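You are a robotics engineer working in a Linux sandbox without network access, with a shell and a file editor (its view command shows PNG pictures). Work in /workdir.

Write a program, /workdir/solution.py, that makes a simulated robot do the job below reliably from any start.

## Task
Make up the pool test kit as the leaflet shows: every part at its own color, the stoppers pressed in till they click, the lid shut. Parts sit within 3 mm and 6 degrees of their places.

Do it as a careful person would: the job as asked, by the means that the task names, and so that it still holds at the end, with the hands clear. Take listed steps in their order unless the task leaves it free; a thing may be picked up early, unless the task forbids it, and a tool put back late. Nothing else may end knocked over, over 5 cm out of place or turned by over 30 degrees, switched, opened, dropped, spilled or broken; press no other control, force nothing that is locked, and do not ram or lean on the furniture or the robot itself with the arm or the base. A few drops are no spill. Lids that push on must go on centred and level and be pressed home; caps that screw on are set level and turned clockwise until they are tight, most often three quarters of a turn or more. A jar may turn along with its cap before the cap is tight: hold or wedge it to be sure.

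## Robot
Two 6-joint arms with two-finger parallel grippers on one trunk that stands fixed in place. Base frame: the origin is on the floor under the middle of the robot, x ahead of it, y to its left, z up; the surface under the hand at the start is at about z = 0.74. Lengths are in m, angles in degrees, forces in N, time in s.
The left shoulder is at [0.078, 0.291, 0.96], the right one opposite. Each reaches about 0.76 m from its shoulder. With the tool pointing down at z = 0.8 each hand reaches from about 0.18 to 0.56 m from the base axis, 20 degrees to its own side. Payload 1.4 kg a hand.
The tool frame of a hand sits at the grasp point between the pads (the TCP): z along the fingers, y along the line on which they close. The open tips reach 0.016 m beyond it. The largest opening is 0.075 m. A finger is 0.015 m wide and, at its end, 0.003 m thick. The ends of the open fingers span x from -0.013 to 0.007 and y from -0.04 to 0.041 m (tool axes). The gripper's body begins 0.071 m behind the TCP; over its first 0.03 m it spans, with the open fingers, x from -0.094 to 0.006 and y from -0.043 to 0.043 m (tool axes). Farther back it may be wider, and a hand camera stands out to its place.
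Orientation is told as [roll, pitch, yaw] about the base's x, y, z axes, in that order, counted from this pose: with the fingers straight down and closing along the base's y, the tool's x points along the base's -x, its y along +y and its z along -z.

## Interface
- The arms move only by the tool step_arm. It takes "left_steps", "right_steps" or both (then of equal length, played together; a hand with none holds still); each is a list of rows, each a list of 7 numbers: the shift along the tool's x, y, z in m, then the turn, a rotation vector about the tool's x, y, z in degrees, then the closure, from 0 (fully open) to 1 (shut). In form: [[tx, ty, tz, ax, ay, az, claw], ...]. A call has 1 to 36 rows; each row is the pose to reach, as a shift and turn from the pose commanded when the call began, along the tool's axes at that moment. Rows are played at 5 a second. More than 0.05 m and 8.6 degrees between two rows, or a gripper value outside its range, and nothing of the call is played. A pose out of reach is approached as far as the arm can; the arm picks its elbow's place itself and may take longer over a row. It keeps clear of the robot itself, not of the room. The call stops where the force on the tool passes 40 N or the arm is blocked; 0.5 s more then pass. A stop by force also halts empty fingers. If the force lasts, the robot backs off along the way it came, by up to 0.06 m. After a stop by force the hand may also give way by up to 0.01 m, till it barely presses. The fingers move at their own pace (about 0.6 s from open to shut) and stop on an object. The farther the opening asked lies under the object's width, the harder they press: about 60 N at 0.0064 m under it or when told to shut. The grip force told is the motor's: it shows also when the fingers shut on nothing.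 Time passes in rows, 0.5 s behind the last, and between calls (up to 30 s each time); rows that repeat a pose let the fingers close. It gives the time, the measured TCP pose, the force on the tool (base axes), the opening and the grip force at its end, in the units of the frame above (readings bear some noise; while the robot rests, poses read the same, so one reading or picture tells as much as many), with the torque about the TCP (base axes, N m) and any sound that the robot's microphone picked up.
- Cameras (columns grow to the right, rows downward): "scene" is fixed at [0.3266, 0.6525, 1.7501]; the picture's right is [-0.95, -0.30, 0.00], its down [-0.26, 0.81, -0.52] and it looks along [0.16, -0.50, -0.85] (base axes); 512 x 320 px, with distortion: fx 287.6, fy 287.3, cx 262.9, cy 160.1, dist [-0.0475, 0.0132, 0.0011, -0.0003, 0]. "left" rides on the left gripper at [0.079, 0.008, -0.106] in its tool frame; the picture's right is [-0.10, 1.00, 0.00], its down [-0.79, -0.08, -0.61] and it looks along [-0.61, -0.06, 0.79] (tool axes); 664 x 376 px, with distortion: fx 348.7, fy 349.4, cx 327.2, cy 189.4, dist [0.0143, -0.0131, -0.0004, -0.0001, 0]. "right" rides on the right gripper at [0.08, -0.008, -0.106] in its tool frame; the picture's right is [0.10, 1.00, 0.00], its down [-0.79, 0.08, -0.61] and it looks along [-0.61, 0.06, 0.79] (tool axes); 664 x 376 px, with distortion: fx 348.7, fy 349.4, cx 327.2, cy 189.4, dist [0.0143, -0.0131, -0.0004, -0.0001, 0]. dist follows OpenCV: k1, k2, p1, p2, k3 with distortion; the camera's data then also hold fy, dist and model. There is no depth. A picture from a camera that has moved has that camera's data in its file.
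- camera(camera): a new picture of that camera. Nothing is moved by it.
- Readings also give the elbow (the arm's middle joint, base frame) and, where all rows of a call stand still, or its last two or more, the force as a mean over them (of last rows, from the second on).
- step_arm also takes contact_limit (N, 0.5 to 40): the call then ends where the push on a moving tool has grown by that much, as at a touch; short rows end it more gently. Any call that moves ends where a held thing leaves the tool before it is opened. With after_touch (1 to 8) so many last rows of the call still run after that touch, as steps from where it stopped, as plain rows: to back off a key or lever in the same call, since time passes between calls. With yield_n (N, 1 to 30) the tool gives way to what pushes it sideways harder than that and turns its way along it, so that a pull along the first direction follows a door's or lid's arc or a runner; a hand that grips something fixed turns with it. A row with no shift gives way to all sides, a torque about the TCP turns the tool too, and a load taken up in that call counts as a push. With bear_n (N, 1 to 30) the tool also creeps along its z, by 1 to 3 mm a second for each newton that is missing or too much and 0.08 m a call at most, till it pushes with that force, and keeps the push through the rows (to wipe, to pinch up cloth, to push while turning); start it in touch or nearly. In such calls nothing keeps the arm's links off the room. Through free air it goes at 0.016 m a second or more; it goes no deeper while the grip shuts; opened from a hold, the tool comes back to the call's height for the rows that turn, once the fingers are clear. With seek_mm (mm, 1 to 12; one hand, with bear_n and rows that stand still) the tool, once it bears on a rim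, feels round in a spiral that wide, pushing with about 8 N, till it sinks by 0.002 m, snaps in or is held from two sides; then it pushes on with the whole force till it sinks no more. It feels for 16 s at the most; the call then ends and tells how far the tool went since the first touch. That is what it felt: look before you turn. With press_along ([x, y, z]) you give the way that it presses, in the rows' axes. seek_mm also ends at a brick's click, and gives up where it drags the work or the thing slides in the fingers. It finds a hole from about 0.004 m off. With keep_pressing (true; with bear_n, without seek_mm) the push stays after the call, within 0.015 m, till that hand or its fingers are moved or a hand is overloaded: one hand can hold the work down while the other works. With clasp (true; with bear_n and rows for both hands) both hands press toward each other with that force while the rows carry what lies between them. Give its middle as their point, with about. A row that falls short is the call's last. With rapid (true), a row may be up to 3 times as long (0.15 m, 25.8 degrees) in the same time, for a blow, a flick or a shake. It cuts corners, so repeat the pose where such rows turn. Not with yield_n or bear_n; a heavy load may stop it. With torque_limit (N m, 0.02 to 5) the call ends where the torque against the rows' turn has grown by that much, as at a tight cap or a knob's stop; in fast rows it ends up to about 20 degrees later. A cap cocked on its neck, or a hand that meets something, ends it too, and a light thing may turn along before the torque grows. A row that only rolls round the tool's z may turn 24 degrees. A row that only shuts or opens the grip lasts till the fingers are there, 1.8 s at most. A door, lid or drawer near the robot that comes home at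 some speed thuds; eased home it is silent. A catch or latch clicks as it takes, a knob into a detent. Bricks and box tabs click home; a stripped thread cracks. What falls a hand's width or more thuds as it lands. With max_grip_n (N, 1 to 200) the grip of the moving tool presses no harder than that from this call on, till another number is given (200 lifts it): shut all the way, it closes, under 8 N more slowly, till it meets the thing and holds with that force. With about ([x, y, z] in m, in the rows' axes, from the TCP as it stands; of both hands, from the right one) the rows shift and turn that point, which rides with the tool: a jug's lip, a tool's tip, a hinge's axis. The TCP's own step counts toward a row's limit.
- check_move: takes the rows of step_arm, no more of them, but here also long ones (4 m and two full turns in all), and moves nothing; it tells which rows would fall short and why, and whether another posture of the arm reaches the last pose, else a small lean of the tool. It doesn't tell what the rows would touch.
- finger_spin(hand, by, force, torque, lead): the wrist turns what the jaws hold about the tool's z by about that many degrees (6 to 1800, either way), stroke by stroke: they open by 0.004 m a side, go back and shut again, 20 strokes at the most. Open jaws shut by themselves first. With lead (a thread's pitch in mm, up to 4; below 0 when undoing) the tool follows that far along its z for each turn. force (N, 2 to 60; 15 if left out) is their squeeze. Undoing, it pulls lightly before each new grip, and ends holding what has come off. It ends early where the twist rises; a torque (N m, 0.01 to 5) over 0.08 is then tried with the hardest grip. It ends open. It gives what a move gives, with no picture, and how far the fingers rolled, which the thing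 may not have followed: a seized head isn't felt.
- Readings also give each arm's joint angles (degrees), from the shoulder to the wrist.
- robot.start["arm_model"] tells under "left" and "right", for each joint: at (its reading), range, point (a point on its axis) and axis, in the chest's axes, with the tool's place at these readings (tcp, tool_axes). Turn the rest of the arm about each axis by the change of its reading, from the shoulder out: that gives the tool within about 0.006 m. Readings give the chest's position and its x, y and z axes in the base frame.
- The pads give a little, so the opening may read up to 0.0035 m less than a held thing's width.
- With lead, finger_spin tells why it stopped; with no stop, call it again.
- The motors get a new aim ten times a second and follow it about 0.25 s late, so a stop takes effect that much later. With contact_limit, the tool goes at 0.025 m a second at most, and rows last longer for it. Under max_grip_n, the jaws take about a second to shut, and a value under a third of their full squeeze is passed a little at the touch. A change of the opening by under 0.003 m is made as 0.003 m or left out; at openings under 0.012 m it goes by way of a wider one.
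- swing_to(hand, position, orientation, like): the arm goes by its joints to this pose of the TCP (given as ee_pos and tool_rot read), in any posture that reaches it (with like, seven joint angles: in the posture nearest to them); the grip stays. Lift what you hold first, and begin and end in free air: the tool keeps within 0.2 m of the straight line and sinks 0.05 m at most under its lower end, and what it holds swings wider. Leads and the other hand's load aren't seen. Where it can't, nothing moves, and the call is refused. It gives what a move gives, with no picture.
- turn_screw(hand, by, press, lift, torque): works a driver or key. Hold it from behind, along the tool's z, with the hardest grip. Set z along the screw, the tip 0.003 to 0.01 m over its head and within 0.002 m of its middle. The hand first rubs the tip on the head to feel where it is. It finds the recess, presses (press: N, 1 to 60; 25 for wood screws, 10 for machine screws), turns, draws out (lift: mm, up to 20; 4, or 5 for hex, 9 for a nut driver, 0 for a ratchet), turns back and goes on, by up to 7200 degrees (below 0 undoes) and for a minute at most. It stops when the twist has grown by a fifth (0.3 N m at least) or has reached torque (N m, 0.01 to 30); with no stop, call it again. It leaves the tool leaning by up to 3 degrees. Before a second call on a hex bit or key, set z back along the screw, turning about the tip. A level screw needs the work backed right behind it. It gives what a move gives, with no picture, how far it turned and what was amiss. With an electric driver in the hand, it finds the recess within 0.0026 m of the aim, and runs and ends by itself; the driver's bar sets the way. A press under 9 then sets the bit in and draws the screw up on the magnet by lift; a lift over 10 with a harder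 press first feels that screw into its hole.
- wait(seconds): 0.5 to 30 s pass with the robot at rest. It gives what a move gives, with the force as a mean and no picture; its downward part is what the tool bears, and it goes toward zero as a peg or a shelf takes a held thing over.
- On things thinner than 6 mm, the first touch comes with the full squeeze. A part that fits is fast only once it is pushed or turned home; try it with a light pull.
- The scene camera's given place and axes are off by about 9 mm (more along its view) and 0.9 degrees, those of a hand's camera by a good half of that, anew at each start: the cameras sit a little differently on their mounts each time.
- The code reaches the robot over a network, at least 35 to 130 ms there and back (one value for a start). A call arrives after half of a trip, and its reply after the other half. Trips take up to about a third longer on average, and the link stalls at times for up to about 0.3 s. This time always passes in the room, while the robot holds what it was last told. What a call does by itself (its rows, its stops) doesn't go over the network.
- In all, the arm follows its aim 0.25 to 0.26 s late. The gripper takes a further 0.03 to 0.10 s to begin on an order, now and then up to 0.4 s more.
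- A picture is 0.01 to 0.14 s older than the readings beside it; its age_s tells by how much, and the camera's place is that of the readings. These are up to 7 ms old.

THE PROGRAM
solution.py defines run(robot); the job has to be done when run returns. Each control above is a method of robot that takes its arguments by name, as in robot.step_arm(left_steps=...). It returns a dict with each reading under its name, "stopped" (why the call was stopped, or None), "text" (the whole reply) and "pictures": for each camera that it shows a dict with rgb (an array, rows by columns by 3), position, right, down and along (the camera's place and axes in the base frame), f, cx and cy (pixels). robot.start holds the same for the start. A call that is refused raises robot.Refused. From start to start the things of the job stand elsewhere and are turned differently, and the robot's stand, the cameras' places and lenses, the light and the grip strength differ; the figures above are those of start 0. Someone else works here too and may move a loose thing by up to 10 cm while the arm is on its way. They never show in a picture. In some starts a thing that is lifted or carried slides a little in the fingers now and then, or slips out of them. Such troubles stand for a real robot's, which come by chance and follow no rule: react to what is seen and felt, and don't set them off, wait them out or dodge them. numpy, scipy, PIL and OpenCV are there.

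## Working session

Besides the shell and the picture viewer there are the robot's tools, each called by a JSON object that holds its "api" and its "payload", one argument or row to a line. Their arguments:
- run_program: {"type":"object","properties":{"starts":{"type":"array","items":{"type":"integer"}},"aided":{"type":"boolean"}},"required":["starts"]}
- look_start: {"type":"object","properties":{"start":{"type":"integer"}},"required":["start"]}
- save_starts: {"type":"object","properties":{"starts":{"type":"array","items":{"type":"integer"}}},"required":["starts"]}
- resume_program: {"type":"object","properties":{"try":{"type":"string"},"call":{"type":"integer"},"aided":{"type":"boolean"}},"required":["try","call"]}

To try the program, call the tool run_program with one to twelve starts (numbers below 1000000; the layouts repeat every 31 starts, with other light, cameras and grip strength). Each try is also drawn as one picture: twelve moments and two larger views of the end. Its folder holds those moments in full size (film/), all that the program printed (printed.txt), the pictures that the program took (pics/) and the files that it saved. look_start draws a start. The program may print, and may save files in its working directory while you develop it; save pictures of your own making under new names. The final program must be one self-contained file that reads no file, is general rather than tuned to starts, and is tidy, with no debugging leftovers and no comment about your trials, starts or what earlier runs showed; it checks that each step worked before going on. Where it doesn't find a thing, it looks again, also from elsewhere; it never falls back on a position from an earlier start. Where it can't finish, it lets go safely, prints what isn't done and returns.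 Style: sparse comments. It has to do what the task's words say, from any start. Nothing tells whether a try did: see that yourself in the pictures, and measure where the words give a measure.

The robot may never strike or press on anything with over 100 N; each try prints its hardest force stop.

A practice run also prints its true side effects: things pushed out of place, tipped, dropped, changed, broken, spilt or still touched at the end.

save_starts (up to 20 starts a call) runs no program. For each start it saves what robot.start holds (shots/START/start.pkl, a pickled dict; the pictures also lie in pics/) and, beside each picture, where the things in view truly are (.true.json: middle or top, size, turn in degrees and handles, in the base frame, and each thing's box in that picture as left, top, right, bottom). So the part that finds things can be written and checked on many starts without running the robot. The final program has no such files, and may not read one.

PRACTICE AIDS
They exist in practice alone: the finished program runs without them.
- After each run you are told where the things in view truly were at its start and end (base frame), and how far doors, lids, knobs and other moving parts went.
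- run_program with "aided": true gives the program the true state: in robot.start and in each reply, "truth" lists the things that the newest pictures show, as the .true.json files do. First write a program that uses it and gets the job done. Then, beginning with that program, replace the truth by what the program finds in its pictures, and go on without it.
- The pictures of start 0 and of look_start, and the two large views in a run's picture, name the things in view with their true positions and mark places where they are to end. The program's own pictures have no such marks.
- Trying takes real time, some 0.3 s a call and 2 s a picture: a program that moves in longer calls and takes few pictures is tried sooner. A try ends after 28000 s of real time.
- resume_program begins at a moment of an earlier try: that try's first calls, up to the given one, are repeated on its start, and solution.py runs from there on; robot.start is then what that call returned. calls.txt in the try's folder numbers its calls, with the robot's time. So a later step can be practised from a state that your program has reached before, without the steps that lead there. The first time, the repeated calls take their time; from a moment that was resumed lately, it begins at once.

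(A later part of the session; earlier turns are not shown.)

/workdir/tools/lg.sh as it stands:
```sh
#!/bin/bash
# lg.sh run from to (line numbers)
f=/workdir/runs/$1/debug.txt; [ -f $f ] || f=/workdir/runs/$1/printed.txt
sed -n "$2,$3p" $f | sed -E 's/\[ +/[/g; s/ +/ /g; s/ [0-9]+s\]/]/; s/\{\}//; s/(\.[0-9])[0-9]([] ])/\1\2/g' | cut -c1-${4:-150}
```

{"api": "run_program", "payload": {
  "starts": [62,63,64,65,66,67,68,69,70,71],
  "aided": true
}}

```text
start 62: the program ran to its end; ended at 1171 s after 671 calls; force stops 0; side effects: none; picture: runs/062_start62/film.png
truly, at the start (base frame, m): green reagent bottle middle [0.336, 0.347, 0.782], turned 141.0 degrees; red reagent bottle middle [0.437, 0.454, 0.782], turned -66.0 degrees; purple reagent bottle middle [0.326, 0.143, 0.782], turned 30.0 degrees; yellow reagent bottle middle [0.492, 0.375, 0.782], turned 167.0 degrees; black reagent bottle middle [0.593, 0.447, 0.782], turned -20.0 degrees; blue reagent bottle middle [0.448, 0.315, 0.782], turned 129.0 degrees; pink reagent bottle middle [0.429, 0.523, 0.782], turned 13.0 degrees; orange reagent bottle middle [0.607, 0.551, 0.782], turned -2.0 degrees; large brown reagent bottle middle [0.438, -0.341, 0.788], turned 107.0 degrees; large white reagent bottle middle [0.675, -0.304, 0.788], turned -122.0 degrees; twin comparator block middle [0.691, -0.116, 0.78], turned -106.0 degrees; red color slide middle [0.505, -0.12, 0.79], turned -114.0 degrees; yellow color slide middle [0.526, -0.074, 0.79], turned -114.0 degrees; sample tube middle [0.343, -0.269, 0.778], turned 119.0 degrees; stirrer middle [0.486, -0.166, 0.792], turned -114.0 degrees; red stopper middle [0.389, -0.051, 0.751], turned 92.0 degrees
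truly, at the end (base frame, m): green reagent bottle middle [0.492, 0.196, 0.786], turned 90.0 degrees; red reagent bottle middle [0.545, 0.243, 0.786], turned -147.0 degrees; purple reagent bottle middle [0.492, 0.105, 0.786], turned 29.0 degrees; yellow reagent bottle middle [0.545, 0.105, 0.786], turned 136.0 degrees; black reagent bottle middle [0.545, 0.151, 0.786], turned -71.0 degrees; blue reagent bottle middle [0.493, 0.151, 0.786], turned 98.0 degrees; pink reagent bottle middle [0.494, 0.242, 0.786], turned -77.0 degrees; orange reagent bottle middle [0.546, 0.198, 0.786], turned -33.0 degrees; large brown reagent bottle middle [0.54, 0.058, 0.792], turned 123.0 degrees; large white reagent bottle middle [0.542, 0.009, 0.792], turned -72.0 degrees; twin comparator block middle [0.438, 0.125, 0.784], turned -90.0 degrees; red color slide middle [0.438, 0.139, 0.796], turned -90.0 degrees; yellow color slide middle [0.439, 0.111, 0.796], turned -90.0 degrees; sample tube middle [0.491, 0.058, 0.782], turned 139.0 degrees; stirrer middle [0.491, 0.009, 0.79], turned -93.0 degrees; red stopper middle [0.438, 0.165, 0.827], turned 100.0 degrees
stirrer: it sits askew.
The kit is made up and its lid is shut.

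start 63: the program ran to its end; ended at 1143 s after 636 calls; force stops 0; side effects: none; picture: runs/062_start63/film.png
truly, at the start (base frame, m): green reagent bottle middle [0.351, 0.207, 0.782], turned 4.0 degrees; red reagent bottle middle [0.316, 0.131, 0.782], turned -160.0 degrees; purple reagent bottle middle [0.304, -0.241, 0.782], turned 86.0 degrees; yellow reagent bottle middle [0.27, 0.199, 0.782], turned -19.0 degrees; black reagent bottle middle [0.575, 0.287, 0.782], turned -152.0 degrees; blue reagent bottle middle [0.312, 0.323, 0.782], turned 87.0 degrees; pink reagent bottle middle [0.548, 0.16, 0.782], turned 88.0 degrees; orange reagent bottle middle [0.398, 0.153, 0.782], turned -54.0 degrees; large brown reagent bottle middle [0.27, -0.377, 0.788], turned 132.0 degrees; large white reagent bottle middle [0.364, -0.257, 0.788], turned 100.0 degrees; twin comparator block middle [0.633, -0.363, 0.78], turned -76.0 degrees; red color slide middle [0.553, -0.4, 0.79], turned -99.0 degrees; yellow color slide middle [0.561, -0.351, 0.79], turned -99.0 degrees; sample tube middle [0.447, -0.362, 0.778], turned -26.0 degrees; stirrer middle [0.547, -0.45, 0.792], turned -99.0 degrees; red stopper middle [0.354, -0.347, 0.751], turned -166.0 degrees
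truly, at the end (base frame, m): green reagent bottle middle [0.442, -0.004, 0.786], turned -16.0 degrees; red reagent bottle middle [0.495, 0.044, 0.786], turned -170.0 degrees; purple reagent bottle middle [0.442, -0.096, 0.786], turned 95.0 degrees; yellow reagent bottle middle [0.495, -0.094, 0.786], turned -58.0 degrees; black reagent bottle middle [0.495, -0.048, 0.786], turned 178.0 degrees; blue reagent bottle middle [0.443, -0.05, 0.786], turned 7.0 degrees; pink reagent bottle middle [0.443, 0.042, 0.786], turned 48.0 degrees; orange reagent bottle middle [0.495, -0.003, 0.786], turned -64.0 degrees; large brown reagent bottle middle [0.491, -0.141, 0.792], turned -118.0 degrees; large white reagent bottle middle [0.492, -0.191, 0.792], turned 110.0 degrees; twin comparator block middle [0.388, -0.074, 0.784], turned -90.0 degrees; red color slide middle [0.388, -0.06, 0.796], turned -90.0 degrees; yellow color slide middle [0.388, -0.089, 0.796], turned -90.0 degrees; sample tube middle [0.441, -0.14, 0.782], turned 13.0 degrees; stirrer middle [0.441, -0.19, 0.79], turned -61.0 degrees; red stopper middle [0.388, -0.034, 0.827], turned -67.0 degrees
The kit is made up and its lid is shut.

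start 64: the program ran to its end; ended at 982 s after 587 calls; force stops 0; side effects: none; picture: runs/062_start64/film.png
truly, at the start (base frame, m): green reagent bottle middle [0.469, 0.387, 0.782], turned 90.0 degrees; red reagent bottle middle [0.315, 0.079, 0.782], turned -32.0 degrees; purple reagent bottle middle [0.51, 0.266, 0.782], turned 38.0 degrees; yellow reagent bottle middle [0.312, 0.33, 0.782], turned 14.0 degrees; black reagent bottle middle [0.277, 0.241, 0.782], turned 136.0 degrees; blue reagent bottle middle [0.43, 0.297, 0.782], turned 158.0 degrees; pink reagent bottle middle [0.42, 0.433, 0.782], turned 64.0 degrees; orange reagent bottle middle [0.345, 0.49, 0.782], turned -31.0 degrees; large brown reagent bottle middle [0.574, -0.364, 0.788], turned 78.0 degrees; large white reagent bottle middle [0.54, -0.261, 0.788], turned 29.0 degrees; twin comparator block middle [0.425, -0.22, 0.78], turned 78.0 degrees; red color slide middle [0.609, -0.093, 0.79], turned -110.0 degrees; yellow color slide middle [0.625, -0.046, 0.79], turned -110.0 degrees; sample tube middle [0.344, -0.281, 0.778], turned -63.0 degrees; stirrer middle [0.594, -0.14, 0.792], turned -110.0 degrees; red stopper middle [0.407, -0.327, 0.751], turned 132.0 degrees
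truly, at the end (base frame, m): green reagent bottle middle [0.443, 0.148, 0.786], turned 73.0 degrees; red reagent bottle middle [0.495, 0.193, 0.786], turned -40.0 degrees; purple reagent bottle middle [0.443, 0.054, 0.786], turned 40.0 degrees; yellow reagent bottle middle [0.495, 0.054, 0.786], turned -44.0 degrees; black reagent bottle middle [0.495, 0.101, 0.786], turned 168.0 degrees; blue reagent bottle middle [0.443, 0.101, 0.786], turned 131.0 degrees; pink reagent bottle middle [0.443, 0.193, 0.786], turned -14.0 degrees; orange reagent bottle middle [0.495, 0.147, 0.786], turned -89.0 degrees; large brown reagent bottle middle [0.492, 0.009, 0.792], turned 159.0 degrees; large white reagent bottle middle [0.492, -0.041, 0.792], turned 61.0 degrees; twin comparator block middle [0.388, 0.075, 0.784], turned -90.0 degrees; red color slide middle [0.607, -0.093, 0.79], turned -107.0 degrees; yellow color slide middle [0.279, 0.028, 0.742], turned -175.0 degrees; sample tube middle [0.44, 0.009, 0.782], turned -31.0 degrees; stirrer middle [0.441, -0.041, 0.79], turned -92.0 degrees; red stopper middle [0.407, -0.327, 0.751], turned 132.0 degrees
Stopped: the case was not found again. Not done: yellow slide, red slide, yellow stopper, red stopper, shutting the lid.

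start 65: the program ran to its end; ended at 1318 s after 717 calls; force stops 0; side effects: none; picture: runs/062_start65/film.png
truly, at the start (base frame, m): green reagent bottle middle [0.256, 0.367, 0.782], turned -45.0 degrees; red reagent bottle middle [0.453, 0.33, 0.782], turned -100.0 degrees; purple reagent bottle middle [0.187, -0.06, 0.782], turned 56.0 degrees; yellow reagent bottle middle [0.557, 0.08, 0.782], turned -54.0 degrees; black reagent bottle middle [0.381, 0.314, 0.782], turned 24.0 degrees; blue reagent bottle middle [0.213, 0.199, 0.782], turned -82.0 degrees; pink reagent bottle middle [0.411, 0.231, 0.782], turned 59.0 degrees; orange reagent bottle middle [0.206, 0.056, 0.782], turned 1.0 degrees; large brown reagent bottle middle [0.569, -0.369, 0.788], turned -126.0 degrees; large white reagent bottle middle [0.484, -0.182, 0.788], turned -164.0 degrees; twin comparator block middle [0.194, -0.269, 0.78], turned -82.0 degrees; red color slide middle [0.346, -0.246, 0.79], turned -75.0 degrees; yellow color slide middle [0.333, -0.197, 0.79], turned -75.0 degrees; sample tube middle [0.552, -0.107, 0.778], turned 101.0 degrees; stirrer middle [0.36, -0.294, 0.792], turned -75.0 degrees; red stopper middle [0.251, -0.206, 0.751], turned -42.0 degrees
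truly, at the end (base frame, m): green reagent bottle middle [0.343, 0.098, 0.786], turned -163.0 degrees; red reagent bottle middle [0.395, 0.142, 0.786], turned -158.0 degrees; purple reagent bottle middle [0.342, 0.006, 0.786], turned 139.0 degrees; yellow reagent bottle middle [0.395, 0.004, 0.786], turned -42.0 degrees; black reagent bottle middle [0.395, 0.051, 0.786], turned -25.0 degrees; blue reagent bottle middle [0.342, 0.051, 0.786], turned -170.0 degrees; pink reagent bottle middle [0.342, 0.142, 0.786], turned 11.0 degrees; orange reagent bottle middle [0.395, 0.098, 0.786], turned -157.0 degrees; large brown reagent bottle middle [0.391, -0.04, 0.792], turned -63.0 degrees; large white reagent bottle middle [0.392, -0.091, 0.792], turned 158.0 degrees; twin comparator block middle [0.288, 0.025, 0.784], turned -90.0 degrees; red color slide middle [0.287, 0.04, 0.796], turned -90.0 degrees; yellow color slide middle [0.287, 0.011, 0.796], turned -90.0 degrees; sample tube middle [0.341, -0.04, 0.782], turned 122.0 degrees; stirrer middle [0.341, -0.09, 0.79], turned -40.0 degrees; red stopper middle [0.288, 0.065, 0.827], turned -38.0 degrees
truly, parts that move: test kit lid turns from 0 (shut) to 110 (open) degrees: 110 at the start, 110 to 110 on the way, 110 at the end
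The kit is made up and its lid is shut.

start 66: the program ran to its end; ended at 1150 s after 661 calls; force stops 0; side effects: none; picture: runs/062_start66/film.png
truly, at the start (base frame, m): green reagent bottle middle [0.412, 0.363, 0.782], turned 176.0 degrees; red reagent bottle middle [0.39, 0.31, 0.782], turned 109.0 degrees; purple reagent bottle middle [0.353, 0.028, 0.782], turned -84.0 degrees; yellow reagent bottle middle [0.508, 0.423, 0.782], turned -10.0 degrees; black reagent bottle middle [0.362, 0.127, 0.782], turned 27.0 degrees; blue reagent bottle middle [0.475, 0.317, 0.782], turned -88.0 degrees; pink reagent bottle middle [0.67, 0.219, 0.782], turned -178.0 degrees; orange reagent bottle middle [0.335, 0.245, 0.782], turned 121.0 degrees; large brown reagent bottle middle [0.452, -0.325, 0.788], turned -9.0 degrees; large white reagent bottle middle [0.704, -0.267, 0.788], turned 61.0 degrees; twin comparator block middle [0.447, -0.222, 0.78], turned -21.0 degrees; red color slide middle [0.58, -0.251, 0.79], turned -69.0 degrees; yellow color slide middle [0.562, -0.205, 0.79], turned -69.0 degrees; sample tube middle [0.332, -0.044, 0.778], turned -54.0 degrees; stirrer middle [0.599, -0.297, 0.792], turned -69.0 degrees; red stopper middle [0.347, -0.26, 0.751], turned 73.0 degrees
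truly, at the end (base frame, m): green reagent bottle middle [0.493, 0.096, 0.786], turned 136.0 degrees; red reagent bottle middle [0.545, 0.143, 0.786], turned 39.0 degrees; purple reagent bottle middle [0.493, 0.006, 0.786], turned -95.0 degrees; yellow reagent bottle middle [0.545, 0.005, 0.786], turned -51.0 degrees; black reagent bottle middle [0.545, 0.051, 0.786], turned 26.0 degrees; blue reagent bottle middle [0.493, 0.05, 0.786], turned -129.0 degrees; pink reagent bottle middle [0.493, 0.143, 0.786], turned 130.0 degrees; orange reagent bottle middle [0.545, 0.096, 0.786], turned 120.0 degrees; large brown reagent bottle middle [0.542, -0.042, 0.792], turned 70.0 degrees; large white reagent bottle middle [0.542, -0.09, 0.792], turned 118.0 degrees; twin comparator block middle [0.438, 0.026, 0.784], turned -90.0 degrees; red color slide middle [0.438, 0.04, 0.796], turned -89.0 degrees; yellow color slide middle [0.438, 0.012, 0.796], turned -90.0 degrees; sample tube middle [0.491, -0.04, 0.782], turned -66.0 degrees; stirrer middle [0.491, -0.09, 0.79], turned -41.0 degrees; red stopper middle [0.438, 0.066, 0.827], turned 125.0 degrees
red stopper: it was not between the fingers.
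The kit is made up and its lid is shut.

start 67: the program ran to its end; ended at 1032 s after 614 calls; force stops 0; side effects: none; picture: runs/062_start67/film.png
truly, at the start (base frame, m): green reagent bottle middle [0.502, 0.274, 0.782], turned -7.0 degrees; red reagent bottle middle [0.647, 0.209, 0.782], turned 23.0 degrees; purple reagent bottle middle [0.345, 0.256, 0.782], turned 54.0 degrees; yellow reagent bottle middle [0.392, 0.313, 0.782], turned -10.0 degrees; black reagent bottle middle [0.578, 0.313, 0.782], turned -16.0 degrees; blue reagent bottle middle [0.327, 0.096, 0.782], turned 174.0 degrees; pink reagent bottle middle [0.275, 0.366, 0.782], turned 143.0 degrees; orange reagent bottle middle [0.368, 0.191, 0.782], turned -123.0 degrees; large brown reagent bottle middle [0.443, -0.381, 0.788], turned 143.0 degrees; large white reagent bottle middle [0.413, -0.495, 0.788], turned 125.0 degrees; twin comparator block middle [0.392, -0.258, 0.78], turned -94.0 degrees; red color slide middle [0.58, -0.304, 0.79], turned -85.0 degrees; yellow color slide middle [0.576, -0.254, 0.79], turned -85.0 degrees; sample tube middle [0.6, -0.182, 0.778], turned 125.0 degrees; stirrer middle [0.586, -0.353, 0.792], turned -85.0 degrees; red stopper middle [0.374, -0.345, 0.751], turned 1.0 degrees
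truly, at the end (base frame, m): green reagent bottle middle [0.442, 0.046, 0.786], turned -37.0 degrees; red reagent bottle middle [0.495, 0.092, 0.786], turned -47.0 degrees; purple reagent bottle middle [0.443, -0.046, 0.786], turned 23.0 degrees; yellow reagent bottle middle [0.495, -0.046, 0.786], turned -51.0 degrees; black reagent bottle middle [0.495, 0.001, 0.786], turned -47.0 degrees; blue reagent bottle middle [0.443, 0.001, 0.786], turned 153.0 degrees; pink reagent bottle middle [0.443, 0.092, 0.786], turned 22.0 degrees; orange reagent bottle middle [0.495, 0.046, 0.786], turned -123.0 degrees; large brown reagent bottle middle [0.492, -0.092, 0.792], turned -148.0 degrees; large white reagent bottle middle [0.491, -0.142, 0.792], turned -156.0 degrees; twin comparator block middle [0.388, -0.024, 0.784], turned -90.0 degrees; red color slide middle [0.388, -0.01, 0.796], turned -90.0 degrees; yellow color slide middle [0.388, -0.038, 0.796], turned -90.0 degrees; sample tube middle [0.441, -0.09, 0.782], turned 135.0 degrees; stirrer middle [0.441, -0.14, 0.79], turned -61.0 degrees; red stopper middle [0.388, 0.016, 0.827], turned 91.0 degrees
The kit is made up and its lid is shut.

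start 68: the program ran to its end; ended at 1410 s after 822 calls; force stops 0; side effects: none; picture: runs/062_start68/film.png
truly, at the start (base frame, m): green reagent bottle middle [0.558, 0.389, 0.782], turned 62.0 degrees; red reagent bottle middle [0.363, -0.004, 0.782], turned 24.0 degrees; purple reagent bottle middle [0.448, 0.401, 0.782], turned 42.0 degrees; yellow reagent bottle middle [0.625, 0.269, 0.782], turned 42.0 degrees; black reagent bottle middle [0.377, 0.439, 0.782], turned -2.0 degrees; blue reagent bottle middle [0.403, 0.256, 0.782], turned -56.0 degrees; pink reagent bottle middle [0.507, 0.281, 0.782], turned 128.0 degrees; orange reagent bottle middle [0.374, 0.167, 0.782], turned 116.0 degrees; large brown reagent bottle middle [0.598, -0.338, 0.788], turned 37.0 degrees; large white reagent bottle middle [0.694, -0.385, 0.788], turned 25.0 degrees; twin comparator block middle [0.653, -0.229, 0.78], turned 82.0 degrees; red color slide middle [0.51, -0.275, 0.79], turned -76.0 degrees; yellow color slide middle [0.498, -0.226, 0.79], turned -76.0 degrees; sample tube middle [0.411, -0.218, 0.778], turned 26.0 degrees; stirrer middle [0.524, -0.323, 0.792], turned -76.0 degrees; red stopper middle [0.342, -0.248, 0.751], turned 8.0 degrees
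truly, at the end (base frame, m): green reagent bottle middle [0.494, 0.097, 0.786], turned 25.0 degrees; red reagent bottle middle [0.546, 0.144, 0.786], turned 26.0 degrees; purple reagent bottle middle [0.493, 0.004, 0.786], turned -16.0 degrees; yellow reagent bottle middle [0.544, 0.004, 0.786], turned 34.0 degrees; black reagent bottle middle [0.546, 0.051, 0.786], turned -60.0 degrees; blue reagent bottle middle [0.494, 0.051, 0.786], turned -84.0 degrees; pink reagent bottle middle [0.494, 0.142, 0.786], turned 71.0 degrees; orange reagent bottle middle [0.545, 0.097, 0.786], turned 108.0 degrees; large brown reagent bottle middle [0.542, -0.042, 0.792], turned 115.0 degrees; large white reagent bottle middle [0.541, -0.09, 0.792], turned 85.0 degrees; twin comparator block middle [0.438, 0.026, 0.784], turned -90.0 degrees; red color slide middle [0.437, 0.04, 0.796], turned -89.0 degrees; yellow color slide middle [0.437, 0.011, 0.796], turned -90.0 degrees; sample tube middle [0.489, -0.042, 0.782], turned 32.0 degrees; stirrer middle [0.491, -0.091, 0.79], turned -45.0 degrees; red stopper middle [0.438, 0.066, 0.827], turned 58.0 degrees
stirrer: it has come to lean.
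stirrer: it sits askew.
stirrer: it sits askew.
stirrer: it sits askew.
The kit is made up and its lid is shut.

start 69: the program ran to its end; ended at 1038 s after 622 calls; force stops 0; side effects: none; picture: runs/062_start69/film.png
truly, at the start (base frame, m): green reagent bottle middle [0.375, 0.271, 0.782], turned 36.0 degrees; red reagent bottle middle [0.479, 0.391, 0.782], turned -131.0 degrees; purple reagent bottle middle [0.233, 0.064, 0.782], turned 138.0 degrees; yellow reagent bottle middle [0.57, 0.088, 0.782], turned 130.0 degrees; black reagent bottle middle [0.475, 0.241, 0.782], turned 168.0 degrees; blue reagent bottle middle [0.223, 0.118, 0.782], turned -22.0 degrees; pink reagent bottle middle [0.412, 0.183, 0.782], turned 125.0 degrees; orange reagent bottle middle [0.265, 0.328, 0.782], turned 95.0 degrees; large brown reagent bottle middle [0.54, -0.239, 0.788], turned -9.0 degrees; large white reagent bottle middle [0.613, -0.195, 0.788], turned -77.0 degrees; twin comparator block middle [0.423, -0.488, 0.78], turned -167.0 degrees; red color slide middle [0.425, -0.357, 0.79], turned -85.0 degrees; yellow color slide middle [0.42, -0.307, 0.79], turned -85.0 degrees; sample tube middle [0.294, -0.236, 0.778], turned 166.0 degrees; stirrer middle [0.431, -0.406, 0.792], turned -85.0 degrees; red stopper middle [0.331, -0.358, 0.751], turned 102.0 degrees
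truly, at the end (base frame, m): green reagent bottle middle [0.393, 0.046, 0.786], turned 5.0 degrees; red reagent bottle middle [0.445, 0.092, 0.786], turned 167.0 degrees; purple reagent bottle middle [0.393, -0.045, 0.786], turned 177.0 degrees; yellow reagent bottle middle [0.446, -0.046, 0.786], turned 119.0 degrees; black reagent bottle middle [0.446, 0.0, 0.786], turned 136.0 degrees; blue reagent bottle middle [0.392, 0.002, 0.786], turned -63.0 degrees; pink reagent bottle middle [0.393, 0.092, 0.786], turned 85.0 degrees; orange reagent bottle middle [0.445, 0.047, 0.786], turned -16.0 degrees; large brown reagent bottle middle [0.442, -0.091, 0.792], turned 50.0 degrees; large white reagent bottle middle [0.444, -0.14, 0.792], turned -128.0 degrees; twin comparator block middle [0.339, -0.025, 0.784], turned -90.0 degrees; red color slide middle [0.338, -0.011, 0.796], turned -91.0 degrees; yellow color slide middle [0.339, -0.039, 0.796], turned -90.0 degrees; sample tube middle [0.391, -0.092, 0.782], turned -165.0 degrees; stirrer middle [0.391, -0.141, 0.79], turned -51.0 degrees; red stopper middle [0.338, 0.015, 0.827], turned -170.0 degrees
truly, parts that move: test kit lid turns from 0 (shut) to 110 (open) degrees: 110 at the start, 24.5 to 110 on the way, 110 at the end
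The kit is made up and its lid is shut.

start 70: the program ran to its end; ended at 1092 s after 636 calls; force stops 0; side effects: none; picture: runs/062_start70/film.png
truly, at the start (base frame, m): green reagent bottle middle [0.456, 0.266, 0.782], turned -2.0 degrees; red reagent bottle middle [0.377, 0.248, 0.782], turned -140.0 degrees; purple reagent bottle middle [0.527, 0.344, 0.782], turned -6.0 degrees; yellow reagent bottle middle [0.642, 0.21, 0.782], turned -20.0 degrees; black reagent bottle middle [0.456, 0.183, 0.782], turned -141.0 degrees; blue reagent bottle middle [0.698, 0.113, 0.782], turned -110.0 degrees; pink reagent bottle middle [0.645, 0.307, 0.782], turned -42.0 degrees; orange reagent bottle middle [0.549, 0.136, 0.782], turned -153.0 degrees; large brown reagent bottle middle [0.693, -0.244, 0.788], turned 166.0 degrees; large white reagent bottle middle [0.365, -0.329, 0.788], turned -68.0 degrees; twin comparator block middle [0.563, -0.526, 0.78], turned -160.0 degrees; red color slide middle [0.525, -0.358, 0.79], turned -99.0 degrees; yellow color slide middle [0.533, -0.308, 0.79], turned -99.0 degrees; sample tube middle [0.437, -0.344, 0.778], turned -91.0 degrees; stirrer middle [0.519, -0.407, 0.792], turned -99.0 degrees; red stopper middle [0.407, -0.412, 0.751], turned -59.0 degrees
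truly, at the end (base frame, m): green reagent bottle middle [0.492, -0.003, 0.786], turned -32.0 degrees; red reagent bottle middle [0.544, 0.043, 0.786], turned 180.0 degrees; purple reagent bottle middle [0.492, -0.095, 0.786], turned -56.0 degrees; yellow reagent bottle middle [0.544, -0.096, 0.786], turned -30.0 degrees; black reagent bottle middle [0.544, -0.05, 0.786], turned -162.0 degrees; blue reagent bottle middle [0.492, -0.05, 0.786], turned -109.0 degrees; pink reagent bottle middle [0.492, 0.043, 0.786], turned -112.0 degrees; orange reagent bottle middle [0.544, -0.004, 0.786], turned -164.0 degrees; large brown reagent bottle middle [0.541, -0.14, 0.792], turned 136.0 degrees; large white reagent bottle middle [0.54, -0.19, 0.792], turned -9.0 degrees; twin comparator block middle [0.436, -0.074, 0.784], turned -90.0 degrees; red color slide middle [0.436, -0.059, 0.796], turned -89.0 degrees; yellow color slide middle [0.435, -0.089, 0.796], turned -92.0 degrees; sample tube middle [0.49, -0.141, 0.782], turned -62.0 degrees; stirrer middle [0.49, -0.19, 0.79], turned -71.0 degrees; red stopper middle [0.436, -0.034, 0.827], turned 18.0 degrees
The kit is made up and its lid is shut.

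start 71: the program ran to its end; ended at 1276 s after 683 calls; force stops 0; side effects: none; picture: runs/062_start71/film.png
truly, at the start (base frame, m): green reagent bottle middle [0.214, 0.326, 0.782], turned -123.0 degrees; red reagent bottle middle [0.275, 0.227, 0.782], turned 0.0 degrees; purple reagent bottle middle [0.337, 0.309, 0.782], turned 72.0 degrees; yellow reagent bottle middle [0.396, 0.244, 0.782], turned 40.0 degrees; black reagent bottle middle [0.403, 0.181, 0.782], turned -5.0 degrees; blue reagent bottle middle [0.393, 0.339, 0.782], turned 117.0 degrees; pink reagent bottle middle [0.531, 0.092, 0.782], turned 79.0 degrees; orange reagent bottle middle [0.449, 0.234, 0.782], turned -72.0 degrees; large brown reagent bottle middle [0.524, -0.236, 0.788], turned -49.0 degrees; large white reagent bottle middle [0.524, -0.314, 0.788], turned -32.0 degrees; twin comparator block middle [0.357, -0.472, 0.78], turned -56.0 degrees; red color slide middle [0.427, -0.322, 0.79], turned -98.0 degrees; yellow color slide middle [0.434, -0.273, 0.79], turned -98.0 degrees; sample tube middle [0.201, -0.141, 0.778], turned -126.0 degrees; stirrer middle [0.422, -0.372, 0.792], turned -98.0 degrees; red stopper middle [0.291, -0.337, 0.751], turned 7.0 degrees
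truly, at the end (base frame, m): green reagent bottle middle [0.342, 0.048, 0.786], turned 176.0 degrees; red reagent bottle middle [0.396, 0.093, 0.786], turned 19.0 degrees; purple reagent bottle middle [0.344, -0.045, 0.786], turned 20.0 degrees; yellow reagent bottle middle [0.396, -0.045, 0.786], turned 9.0 degrees; black reagent bottle middle [0.396, 0.002, 0.786], turned -46.0 degrees; blue reagent bottle middle [0.344, 0.001, 0.786], turned 65.0 degrees; pink reagent bottle middle [0.344, 0.093, 0.786], turned 58.0 degrees; orange reagent bottle middle [0.396, 0.048, 0.786], turned -102.0 degrees; large brown reagent bottle middle [0.391, -0.089, 0.792], turned 10.0 degrees; large white reagent bottle middle [0.391, -0.141, 0.792], turned 17.0 degrees; twin comparator block middle [0.289, -0.023, 0.784], turned -90.0 degrees; red color slide middle [0.288, -0.008, 0.796], turned -88.0 degrees; yellow color slide middle [0.289, -0.038, 0.796], turned -91.0 degrees; sample tube middle [0.342, -0.091, 0.782], turned -175.0 degrees; stirrer middle [0.341, -0.141, 0.79], turned -62.0 degrees; red stopper middle [0.289, 0.017, 0.827], turned 106.0 degrees
tube: it was not where it had been.
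teal stopper: it was not where it had been.
The kit is made up and its lid is shut.
```

```bash
cd /workdir && n=$(grep -n "yellow slide" runs/062_start64/debug.txt | head -1 | cut -d: -f1); tools/lg.sh 062_start64 $((n-2)) $((n+40)) 190; tail -12 runs/062_start64/calls.txt | cut -c1-200
```

```text
[488] done 0.768 [(179, np.int64(232))] [-0.6 0.1 -0.6 -6.6 -5.2 -0.0] true [0.388, 0.075, 0.784] tilt 0 z [0.744, 0.824]
[488] plan 9.533 entry 6.844 own 1.5 station 0 1
[488] yellow slide right tilt 60.0 0.004 lid True open 0.028
[492] tab 0.0 18
[494] led 0.0 [-1.2 -0.1 1.1] [1.8 -0.1 -1. ] 
[497] seen 0.683 28 [0.8 2.5 -0.6 31.1 -0.0 31.4]
[500] seen 0.902 74 [-0.7 1.6 0.2 15.1 2.0 46.6]
[501] gap 3.0 [-2.8 -0.5 1.1]
[504] held 0.713 62 -1.414 [-0.5 -0.4 0.0 2.0 1.1 18.4] true [0.611, -0.082, 0.893] tilt 3 z [0.849, 0.937]
[506] raised 0.0 [-0.7 -0.8 -0.0] [-1.7 1.5 -0.7] 
[508] released 
[510] plan 0.838 entry 0.0 own 0.0 station 0 1
[513] watcher 0.847 1.0 [-0.2 0.0 0.0]
[515] held 0.605 52 -1.145 [-0.4 -0.3 0.0 0.6 0.8 14.6] true [0.388, 0.06, 0.887] tilt 1 z [0.843, 0.932]
[515] case right 0.0 0 [0. 0. 0. 0. 0. 0.]
[517] case left 0.878 36 [-0.5 -0.1 0.3 -2.1 1.0 -3.4]
[517] side 0.8 79 -0.411 [-0.2 7.0 -1.0 -3.9 -1.1 1.4]
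[517] held 0.575 50 -1.124 [-0.8 -0.3 -0. 0.4 -1.0 14.2] true [0.388, 0.06, 0.887] tilt 1 z [0.843, 0.931]
[517] host 0.0 0 [0. 0. 0. -0. -0. -0.]
[517] rel [0.8 4.8 84.6 -7.9 -6.1 -4.1]
[520] held 0.518 44 0.051 [-0.3 0.2 0. -4.3 -0.6 -2.1] true [0.384, 0.06, 0.874] tilt 0 z [0.83, 0.918]
[520] case right 0.0 0 [-3.9 -0.0 0.1 0.0 -2.9 -0.4]
[522] case left 0.8 34 [-0.9 -0.0 0.5 -2.7 1.9 -4.8 ]
[522] side 0.813 74 -0.416 [0.9 2.6 -1.4 -5.3 -1.5 -0.2]
[522] held 0.494 42 0.043 [-0.3 0.2 -0. -4.2 -0.4 -1.9] true [0.384, 0.06, 0.874] tilt 0 z [0.83, 0.918]
[522] host 0.139 5 [0. 0.9 0. -3.0 0.0 -4.6]
[522] rel [0.6 2.6 71.2 -5.1 -1.0 -17.4]
[523] dab (0, 0) [4.4 4.3 -1.9] [-1.2 -1.3 2.5]
[524] dab (0, 0) [3. 2.8 -1.3] [-0.5 -0.1 2.9]
[525] dab (-1.7, 0) [1.8 4.5 -1.4] [-0.3 -1.2 3.1]
[526] dab (1.7, 0) [1.8 0.4 -1.4] [0.1 0.4 2.8]
[527] dab (0, 1.5) [-0.3 1.4 -1.4] [-0.1 0.4 2.7]
[528] dab (0, -1.5) [2.9 1.1 -1.5] [-0.2 -0.6 2.6]
[529] dab (-2.5, 1.7) [-1.2 3.3 -1.3] [-0.2 -0.8 3.7]
[530] dab (2.5, -1.7) [1.7 -2.2 -1.4] [-1.7 -0.1 1.9]
[531] dab (2.5, 1.7) [-0.9 -1.7 -1.7 ] [0.7 -0.8 3.1]
[532] dab (-2.5, -1.7) [3.3 2.9 -1.4] [4.3 0.6 3. ]
[533] dab (-4, 0) [0.6 4.2 -1.5 ] [0.6 -0.3 3.3]
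[534] dab (4, 0) [0. -3.6 -1.6] [-0.9 0.5 2.7]
[538] held 0.565 48 -1.046 [-0.8 -0.2 0.0 -0.3 -1.0 12.9] true [0.379, 0.057, 0.888] tilt 2 z [0.843, 0.932]
[538] case right 0.0 0 [-4.7 0.3 0.5 -0.3 -3.5 -0.5]
[540] case left 0.905 38 [-1.2 0.2 0.3 -3.8 2.5 -6.4]
[540] side 0.833 80 -0.3 [-0.0 3.4 -1.5 -4.1 4.4 0.5]
576 960.9 s step_arm
577 962.2 s wait
578 962.2 s camera
579 964.6 s step_arm
580 965.9 s wait
581 965.9 s camera
582 969.5 s step_arm
583 973.7 s step_arm
584 974.7 s step_arm
585 975.9 s step_arm
586 977.9 s step_arm
587 982.1 s step_arm
```

```bash
cd /workdir && grep -n -E "stirrer|!!" runs/062_start68/debug.txt | cut -c1-150; n=$(grep -n "come to lean" runs/062_start68/debug.txt | head -1 | cut -d: -f1); tools/lg.sh 062_start68 $((n-2)) $((n+125)) 170 | grep -E "done|!!|side|dab|down|stirrer|gap|watcher"
```

```text
198:[353 90s] stirrer right tilt 25.0 0.014 lid False open 0.038
434:[674 187s] !! stirrer: it has come to lean.
436:[674 189s] stirrer right tilt 30.0 0.014 lid False open 0.038
460:[706 191s] !! stirrer: it sits askew.
462:[706 193s] stirrer right tilt 30.0 0.014 lid False open 0.038
487:[739 195s] !! stirrer: it sits askew.
489:[739 197s] stirrer right tilt 30.0 0.014 lid False open 0.038
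514:[773 199s] !! stirrer: it sits askew.
516:[773 202s] stirrer right tilt 30.0 0.014 lid False open 0.038
546:[821 205s] !! The kit is made up and its lid is shut.
[674] done 0.807 [(49, np.int64(54)), (47, np.int64(52)), (31, np.int64(50))] [0.6 1.8 -2.2 12.4 45.6 -0.0] true [0.492, -0.09, 0.7] tilt 0 z [0.744, 0.836]
[674] !! stirrer: it has come to lean.
[674] stirrer right tilt 30.0 0.014 lid False open 0.038
[682] gap 12.5 [-0.6 -0.6 0.8]
[688] watcher 0.305 0.667 [-0.1 0.2 0.0]
[692] side 0.727 40 0.0 [4.4 -0.4 0.0 0.9 -2.8 0. ]
[697] side 0.696 32 0.056 [2.5 -0.2 1.1 -0.0 -0.0 -0. ]
[698] dab (0, 0) [-1.8 0.5 -10.7] [-0.2 -1. 1.5]
[699] down [0.0 -0.0 1.6] [0. 0.4 2.7]
[706] done 0.853 [(39, np.int64(45)), (45, np.int64(52))] [0.3 0.3 -0.3 87.2 -89.2 2.6] true [0.487, -0.094, 0.7] tilt 8 z [0.743, 0.836]
[706] !! stirrer: it sits askew.
[706] stirrer right tilt 30.0 0.014 lid False open 0.038
[714] gap 12.6 [-1.1 -1.3 0.5]
[720] watcher 0.324 0.667 [-0.1 0.2 0.0]
[724] side 0.9 57 -0.018 [2.4 0.0 -1.5 1.2 -3.6 0. ]
[729] side 0.933 42 0.014 [1.2 0.1 -0.9 0.5 1.5 -0. ]
[730] dab (0, 0) [4.8 2.9 -1.2] [1. 0.1 2.4]
[731] dab (0, 0) [-3.0 -0.3 -9.6] [-0.9 -1.4 -0.9]
[732] down [-0.6 1.3 -0.0] [-0.9 0.4 5. ]
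[739] done 0.831 [(29, np.int64(31)), (42, np.int64(53))] [-0.3 0.3 -0.3 84.2 -58.8 2.0] true [0.488, -0.094, 0.7] tilt 7 z [0.743, 0.837]
[739] !! stirrer: it sits askew.
[739] stirrer right tilt 30.0 0.014 lid False open 0.038
[748] gap 12.6 [0.9 1.2 0.3]
[754] watcher 0.317 0.667 [-0.1 0.2 0.0]
[758] side 0.919 57 0.011 [3.5 -1.4 -0.9 -0.5 -18.5 -0.0]
[763] side 0.872 41 0.083 [1.3 0.1 -0.0 0.1 2.6 -0. ]
[764] dab (0, 0) [2.2 1.2 -0.6] [0.7 0.1 5.2]
[765] dab (0, 0) [-0.9 -0.5 -10.2] [0.8 -0.1 -0.6]
[766] down [-0.7 1.0 0.1] [0.9 0.5 5. ]
[773] done 0.818 [(29, np.int64(31)), (40, np.int64(52))] [-0. -0.5 -0.4 47.3 -85.4 0.1] true [0.487, -0.092, 0.7] tilt 7 z [0.743, 0.837]
[773] !! stirrer: it sits askew.
[773] stirrer right tilt 30.0 0.014 lid False open 0.038
[782] gap 12.5 [-0.3 0. 0.6]
[788] watcher 0.311 0.667 [-0.1 0.2 0.1 ]
[792] side 0.937 59 0.049 [5.4 -1.1 0.4 -0.6 -17.7 -0.0]
[797] side 0.894 42 0.0 [2.6 0.2 -1.6 0.9 -6.0 0. ]
[798] dab (0, 0) [0.9 1.4 -1.7] [-0.2 -0.3 4.8]
[799] dab (0, 0) [5.2 2.4 -1.5] [0.7 -0.5 4.2]
[800] dab (-1.7, 0) [-1.0 0.3 -9.7] [-1.4 -0.1 1.1]
[801] down [0.4 0.2 0.5] [0.2 0.5 5.3]
[808] done 0.816 [(40, np.int64(44)), (41, np.int64(54))] [0.8 0.2 -0.5 -1.5 6.2 -0.0] true [0.491, -0.09, 0.7] tilt 0 z [0.744, 0.836]
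[821] !! The kit is made up and its lid is shut.
```

```bash
cd /workdir && n=$(grep -n "yellow slide" runs/062_start64/debug.txt | head -1 | cut -d: -f1); tools/lg.sh 062_start64 $((n+41)) $((n+90)) 190; ls runs/062_start64/*.jpg | tail -22 | xargs -n1 basename | tr '\n' ' '; cat src/f_arm.py | sed -n 60,218p
```

```text
[540] held 0.553 47 -1.024 [-0.8 -0.3 0.0 -1.1 -1.0 12.5] true [0.379, 0.057, 0.888] tilt 2 z [0.844, 0.932]
[540] host 0.0 0 [0. 0. 0. -0. 0. 0.]
[540] rel [2.9 -0.1 83.8 22.4 22. 17.5]
[543] held 0.494 42 -0.846 [-0.8 -0.3 0.0 -3.6 -0.7 9.8] true [0.383, 0.061, 0.879] tilt 1 z [0.835, 0.923]
[543] case right 0.0 0 [-5.6 0.2 1.0 -0.3 -4.5 -0.6]
[545] case left 0.881 37 [-1.4 0.2 0.4 -4.6 2.6 -7.2]
[545] side 0.811 73 -0.368 [1.4 3.0 -0.8 -3.3 -1.3 0.8]
[545] held 0.494 42 -0.867 [-0.8 -0.2 0.0 -2.9 -0.5 10.2] true [0.383, 0.061, 0.879] tilt 1 z [0.835, 0.923]
[545] host 0.0 0 [0. 0. 0. -0. -0. 0.]
[545] rel [-0.2 3.3 74.9 8.2 6.3 -4.4]
[546] dab (0, 0) [3.5 5.1 -2.3] [0. 0.1 2.7]
[547] dab (0, 0) [3.2 2.3 -2.1] [0.2 -0.4 2.1]
[548] dab (-1.7, 0) [0.9 4.1 -1.9] [0.3 -0.2 2.5]
[549] dab (1.7, 0) [2.2 0.6 -2.0] [-1.3 0.5 3. ]
[550] dab (0, 1.5) [-0.4 0.8 -2.1] [0.8 -0.8 2.1]
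[551] dab (0, -1.5) [2.1 1.4 -1.9] [0.2 1. 2.2]
[552] dab (-2.5, 1.7) [-0.8 2.7 -2.2 ] [0.1 0.5 2. ]
[553] dab (2.5, -1.7) [2.1 -2.0 -1.9] [-0.9 0.2 2.6]
[554] dab (2.5, 1.7) [-2.1 -1.9 -2.1] [-0.2 -0.1 1.5]
[555] dab (-2.5, -1.7) [2.5 2.7 -2.4] [-0.9 -0.4 2.3]
[556] dab (-4, 0) [0.5 3.9 -2.0] [-0.8 0.1 2.1]
[557] dab (4, 0) [0.5 -3.4 -2.5] [-0.3 -0.2 2.8]
[581] Traceback (most recent call last):
 File "solution.py", line 2611, in run
 job.install(part)
 ~~~~~~~~~~~^^^^^^
 File "solution.py", line 2476, in install
 self.deliver(part, part.snug or failures > 1)
 ~~~~~~~~~~~~^^^^^^^^^^^^^^^^^^^^^^^^^^^^^^^^^
 File "solution.py", line 2316, in deliver
 self.insert(arm, part, reach, watched)
 ~~~~~~~~~~~^^^^^^^^^^^^^^^^^^^^^^^^^^^
 File "solution.py", line 2394, in insert
 self.find_case_again()
 ~~~~~~~~~~~~~~~~~~~~^^
 File "solution.py", line 2203, in find_case_again
 raise Stuck('the case was not found again')
<run_path>.Stuck: the case was not found again

[581] !! Stopped: the case was not found again. Not done: yellow slide, red slide, yellow stopper, red stopper, shutting the lid.
d0517_case.jpg d0517_held.jpg d0517_host.jpg d0517_side.jpg d0520_case.jpg d0520_held.jpg d0522_case.jpg d0522_held.jpg d0522_host.jpg d0522_side.jpg d0538_case.jpg d0538_held.jpg d0540_case.jpg d0540_held.jpg d0540_host.jpg d0540_side.jpg d0543_case.jpg d0543_held.jpg d0545_case.jpg d0545_held.jpg d0545_host.jpg d0545_side.jpg         """Where the tool truly is at these readings."""
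        return self.base @ forward(self.side, self.true_joints(self.joints if joints is None else joints))[0]

    def joints_for(self, tool):
        joints = inverse(self.side, inv(self.base) @ tool) - self.zeros
        return joints - self.sag * gravity_torques(self.side, joints)

    def reading(self):
        return forward(self.side, self.joints)[0]

    def hand(self):
        return hand_spheres(round(max(self.gap, (1 - self.claw) * WIDEST), 3))

    def spheres(self):
        return np.r_[self.hand(), self.load]

    def send(self, aims, **options):
        """Commands these poses, which are told as the readings are, one a row."""
        aims = in_steps([self.aim, *aims], 0.048, rad(8.3))[:-1]
        for first in range(0, len(aims), 36):
            rows = [six_of(inv(self.aim) @ aim) for aim in aims[first:first + 36]]
            rows = [[*map(float, row[:3]), *map(float, np.degrees(row[3:])), float(self.claw)] for row in rows]
            try:
                self.read(self.robot.step_arm(**{f'{self.name}_steps': rows}, **options))
            except self.robot.Refused as reason:
                self.aim = self.reading()
                raise Trouble(f'a move was refused: {reason}') from None
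            self.sounds += str(self.reply.get('heard') or '')
            self.aim = aims[first + len(rows) - 1]
            short = any('out of reach' in key for key in self.reply)
            if self.reply['stopped'] or short and np.linalg.norm((self.aim - self.reading())[:3, 3]) > 0.006:
                self.aim = self.reading()
                self.shunned.append(self.tool())
                raise Trouble(f'the {self.name} arm was stopped: {self.reply["stopped"] or "out of reach"}')

    def play(self, path, touching=False, **options):
        """Runs through joint readings, aiming ahead of them by what friction and the load will take."""
        path, leads = np.array(path), [0]
        bands = FRICTION + LOAD_FRICTION * abs(gravity_torques(self.side, path))
        for change, band in zip(np.diff([self.joints, *path], axis=0), bands):
            leads.append(np.clip(leads[-1] + 5 * change, -band, band))
        tools = forward(self.side, path)[0]
        levers = (forward(self.side, path[:, None] + 1e-5 * np.eye(6))[0][..., 2, 3] - tools[:, 2, 3:]) / 1e-5
        self.send(forward(self.side, path + leads[1:] + self.weight * levers / STIFFNESS)[0], **options)
        if len(path) > 3 and not touching:
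            miss = six_of(inv(tools[-1]) @ self.reading())
            self.aim = self.aim @ step(0.25 * np.clip(miss, -CHANCE_MISS, CHANCE_MISS))

    def between(self, start, end, stride=0.04, swing=rad(7)):
        """Readings from start to end, the last steps shorter."""
        tools = forward(self.side, np.linspace(start, end, 9))[0]
        steps = [six_of(inv(a) @ b) for a, b in zip(tools, tools[1:])]
        count = 8 * max(max(np.linalg.norm(s[:3]) / stride, np.linalg.norm(s[3:]) / swing) for s in steps)
        if count <= 1:
            return [end]
        weights = np.r_[0.5, np.ones(int(np.ceil(count - 1))), 0.5]
        return list(start + (np.cumsum(weights) / weights.sum())[:, None] * (end - start))

    def follow(self, waypoints, **options):
        path, last = [], self.joints
        for joints in waypoints:
            path += self.between(last, joints) + [joints]
            last = joints
        if path:
            self.play(path, **options)

    def glide(self, tools, stride=0.015, **options):
        """Goes through true tool poses in straight lines."""
        joints = self.joints_for(np.array(in_steps([self.tool(), *tools], stride)))
        if not np.isfinite(joints).all():
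            raise Trouble(f'out of the {self.name} arm\'s reach')
        self.play(joints, **options)

    def miss(self, tool, point=np.zeros(3)):
        """How far this point of the tool is from where it should be."""
        return apply(tool, point) - apply(self.tool(), point)

    def settle(self, tool, tolerance, point=np.zeros(3), tries=3):
        """Corrects for what was left of the last move."""
        extra = np.zeros(3)
        for _ in range(tries):
            if np.linalg.norm(self.miss(tool, point) * [1, 1, 0.5]) > tolerance:
                self.glide([shift(*extra) @ tool])
                extra += 0.6 * self.miss(tool, point)

    def ease(self):
        """Ends a push by aiming at where the tool is."""
        self.send(in_steps([self.aim, self.reading()], 0.015))

    def set_gap(self, gap, **options):
        self.claw = float(np.clip(1 - gap / WIDEST, 0, 1))
        self.send([self.aim] * 2, **options)

    def look(self):
        self.read(self.robot.wait(seconds=0.7))
        return Picture(self.robot.camera(camera=self.name)['pictures'][self.name], self)


def fit_fingers(pictures):
    """The tool's pose as its own camera sees the wide open fingers, and its covariance."""
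    gap = max(picture.gap for picture in pictures)
    pictures = [picture for picture in pictures if picture.gap > gap - 0.0005]
    blend = copy.copy(pictures[0])
    blend.rgb = np.percentile([p.rgb for p in pictures], 75, axis=0).astype(np.uint8)
    gap, outline, brighter = np.mean([p.gap for p in pictures]), Outline(), (0.7, 0.7, 0.7)
    for sign in (1, -1):
        corners = [(FINGER_FRONT + (FINGER_TIP - z) / 100, sign * (gap / 2 + finger_cut(z)[1]), z)
                   for z in (0.015, -0.0113, -0.04)]
        for start, end in zip(corners, corners[1:]):
            outline.line(start, end, (0, sign, 0), brighter, 0.001)
        tip = [(FINGER_FRONT, sign * (gap / 2 + y), FINGER_TIP) for y in (0.001, 0.0013, 0.0016)]
        outline.add(tip, (0, 1, 0), UP, brighter)
    fit = best_fit(Fit(blend, blend.tool @ shift(x, y), ARM_SPREAD[6:12], lambda _: outline.array(), known_step,
                       np.zeros_like(blend.hand), (30, 15, 7, 3, 2, 1.5), 0.2)
                   for x, y in itertools.product((0, 0.005, -0.005), repeat=2))
    debug(' fingers', fit.hits, fit.tried, fit.swell)
    return inv(blend.camera) @ fit.pose, inv(fit.information) + covariance(sigmas(0.3, 0.15))


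def calibrate(arms, sightings, case, fingers):
    """Fits the arms' errors and the case's pose to (picture, camera in the case, information) sightings."""
    spread = np.r_[0.1, 0.1, 1, SHARED_SPREAD, ARM_SPREAD, ARM_SPREAD]
    edge = 3 + len(SHARED_SPREAD)

    def use(x):
        for arm, own in zip(arms, x[edge:].reshape(2, -1)):
            arm.set_errors(x[3:edge], own)
        return standing(case[0, 3] + x[0], case[1, 3] + x[1], yaw_of(case) + x[2])

    whiten = []
    for picture, camera, information in sightings:
        seen = play_covariance(picture, case) + inv(information)
        whiten.append(inv(np.linalg.cholesky(seen)))

    def misses(x):
        frame, rows = use(x), [x / spread]
        for arm in arms:
            mine = [k for k, sighting in enumerate(sightings) if sighting[0].arm is arm]
            if mine:
                cameras = arm.tool(np.array([sightings[k][0].joints for k in mine])) @ arm.lens
                rows += [whiten[k] @ six_of(inv(frame) @ camera @ inv(sightings[k][1]))
                         for k, camera in zip(mine, cameras)]
            tool, doubt = fingers[arm]
            rows.append(np.linalg.solve(np.linalg.cholesky(doubt), six_of(arm.lens @ tool)))
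        return np.concatenate(rows)

    result = least_squares(misses, np.zeros(len(spread)), x_scale=spread, loss='soft_l1', f_scale=2.5, max_nfev=25)
    debug('cost', result.cost, len(result.fun))
    return use(result.x)


def play_covariance(picture, frame):
    """How the joints' play makes a thing at `frame` seem to move, in the thing's own axes."""
    arm = picture.arm
    tools = arm.tool(picture.joints + np.r_[np.zeros((1, 6)), np.diag(JOINT_PLAY)])
    moves = np.array([six_of(inv(frame) @ tool @ inv(tools[0]) @ frame) for tool in tools[1:]])
    return moves.T @ moves + np.diag(np.r_[[0.0004] * 3, [rad(0.03)] * 3] ** 2)
```

```bash
cd /workdir && cat > tools/q1.py <<'EOF'
import sys,cv2,numpy as np
run=sys.argv[1];ims=[cv2.resize(cv2.imread(f'/workdir/runs/{run}/{n}'),(830,470),interpolation=cv2.INTER_AREA) for n in sys.argv[2:]]
while len(ims)%2: ims.append(0*ims[0])
cv2.imwrite('/workdir/v/m.png',np.vstack([np.hstack(ims[i:i+2]) for i in range(0,len(ims),2)]))
EOF
rm -f v/m.png; python3 tools/q1.py 062_start64 d0517_host.jpg d0517_side.jpg d0522_host.jpg d0522_side.jpg; ls runs/062_start64/pics | tail -12
```

```text
618_right.json
618_right.png
621_right.json
621_right.png
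624_right.json
624_right.png
627_right.json
627_right.png
630_right.json
630_right.png
633_right.json
633_right.png
```

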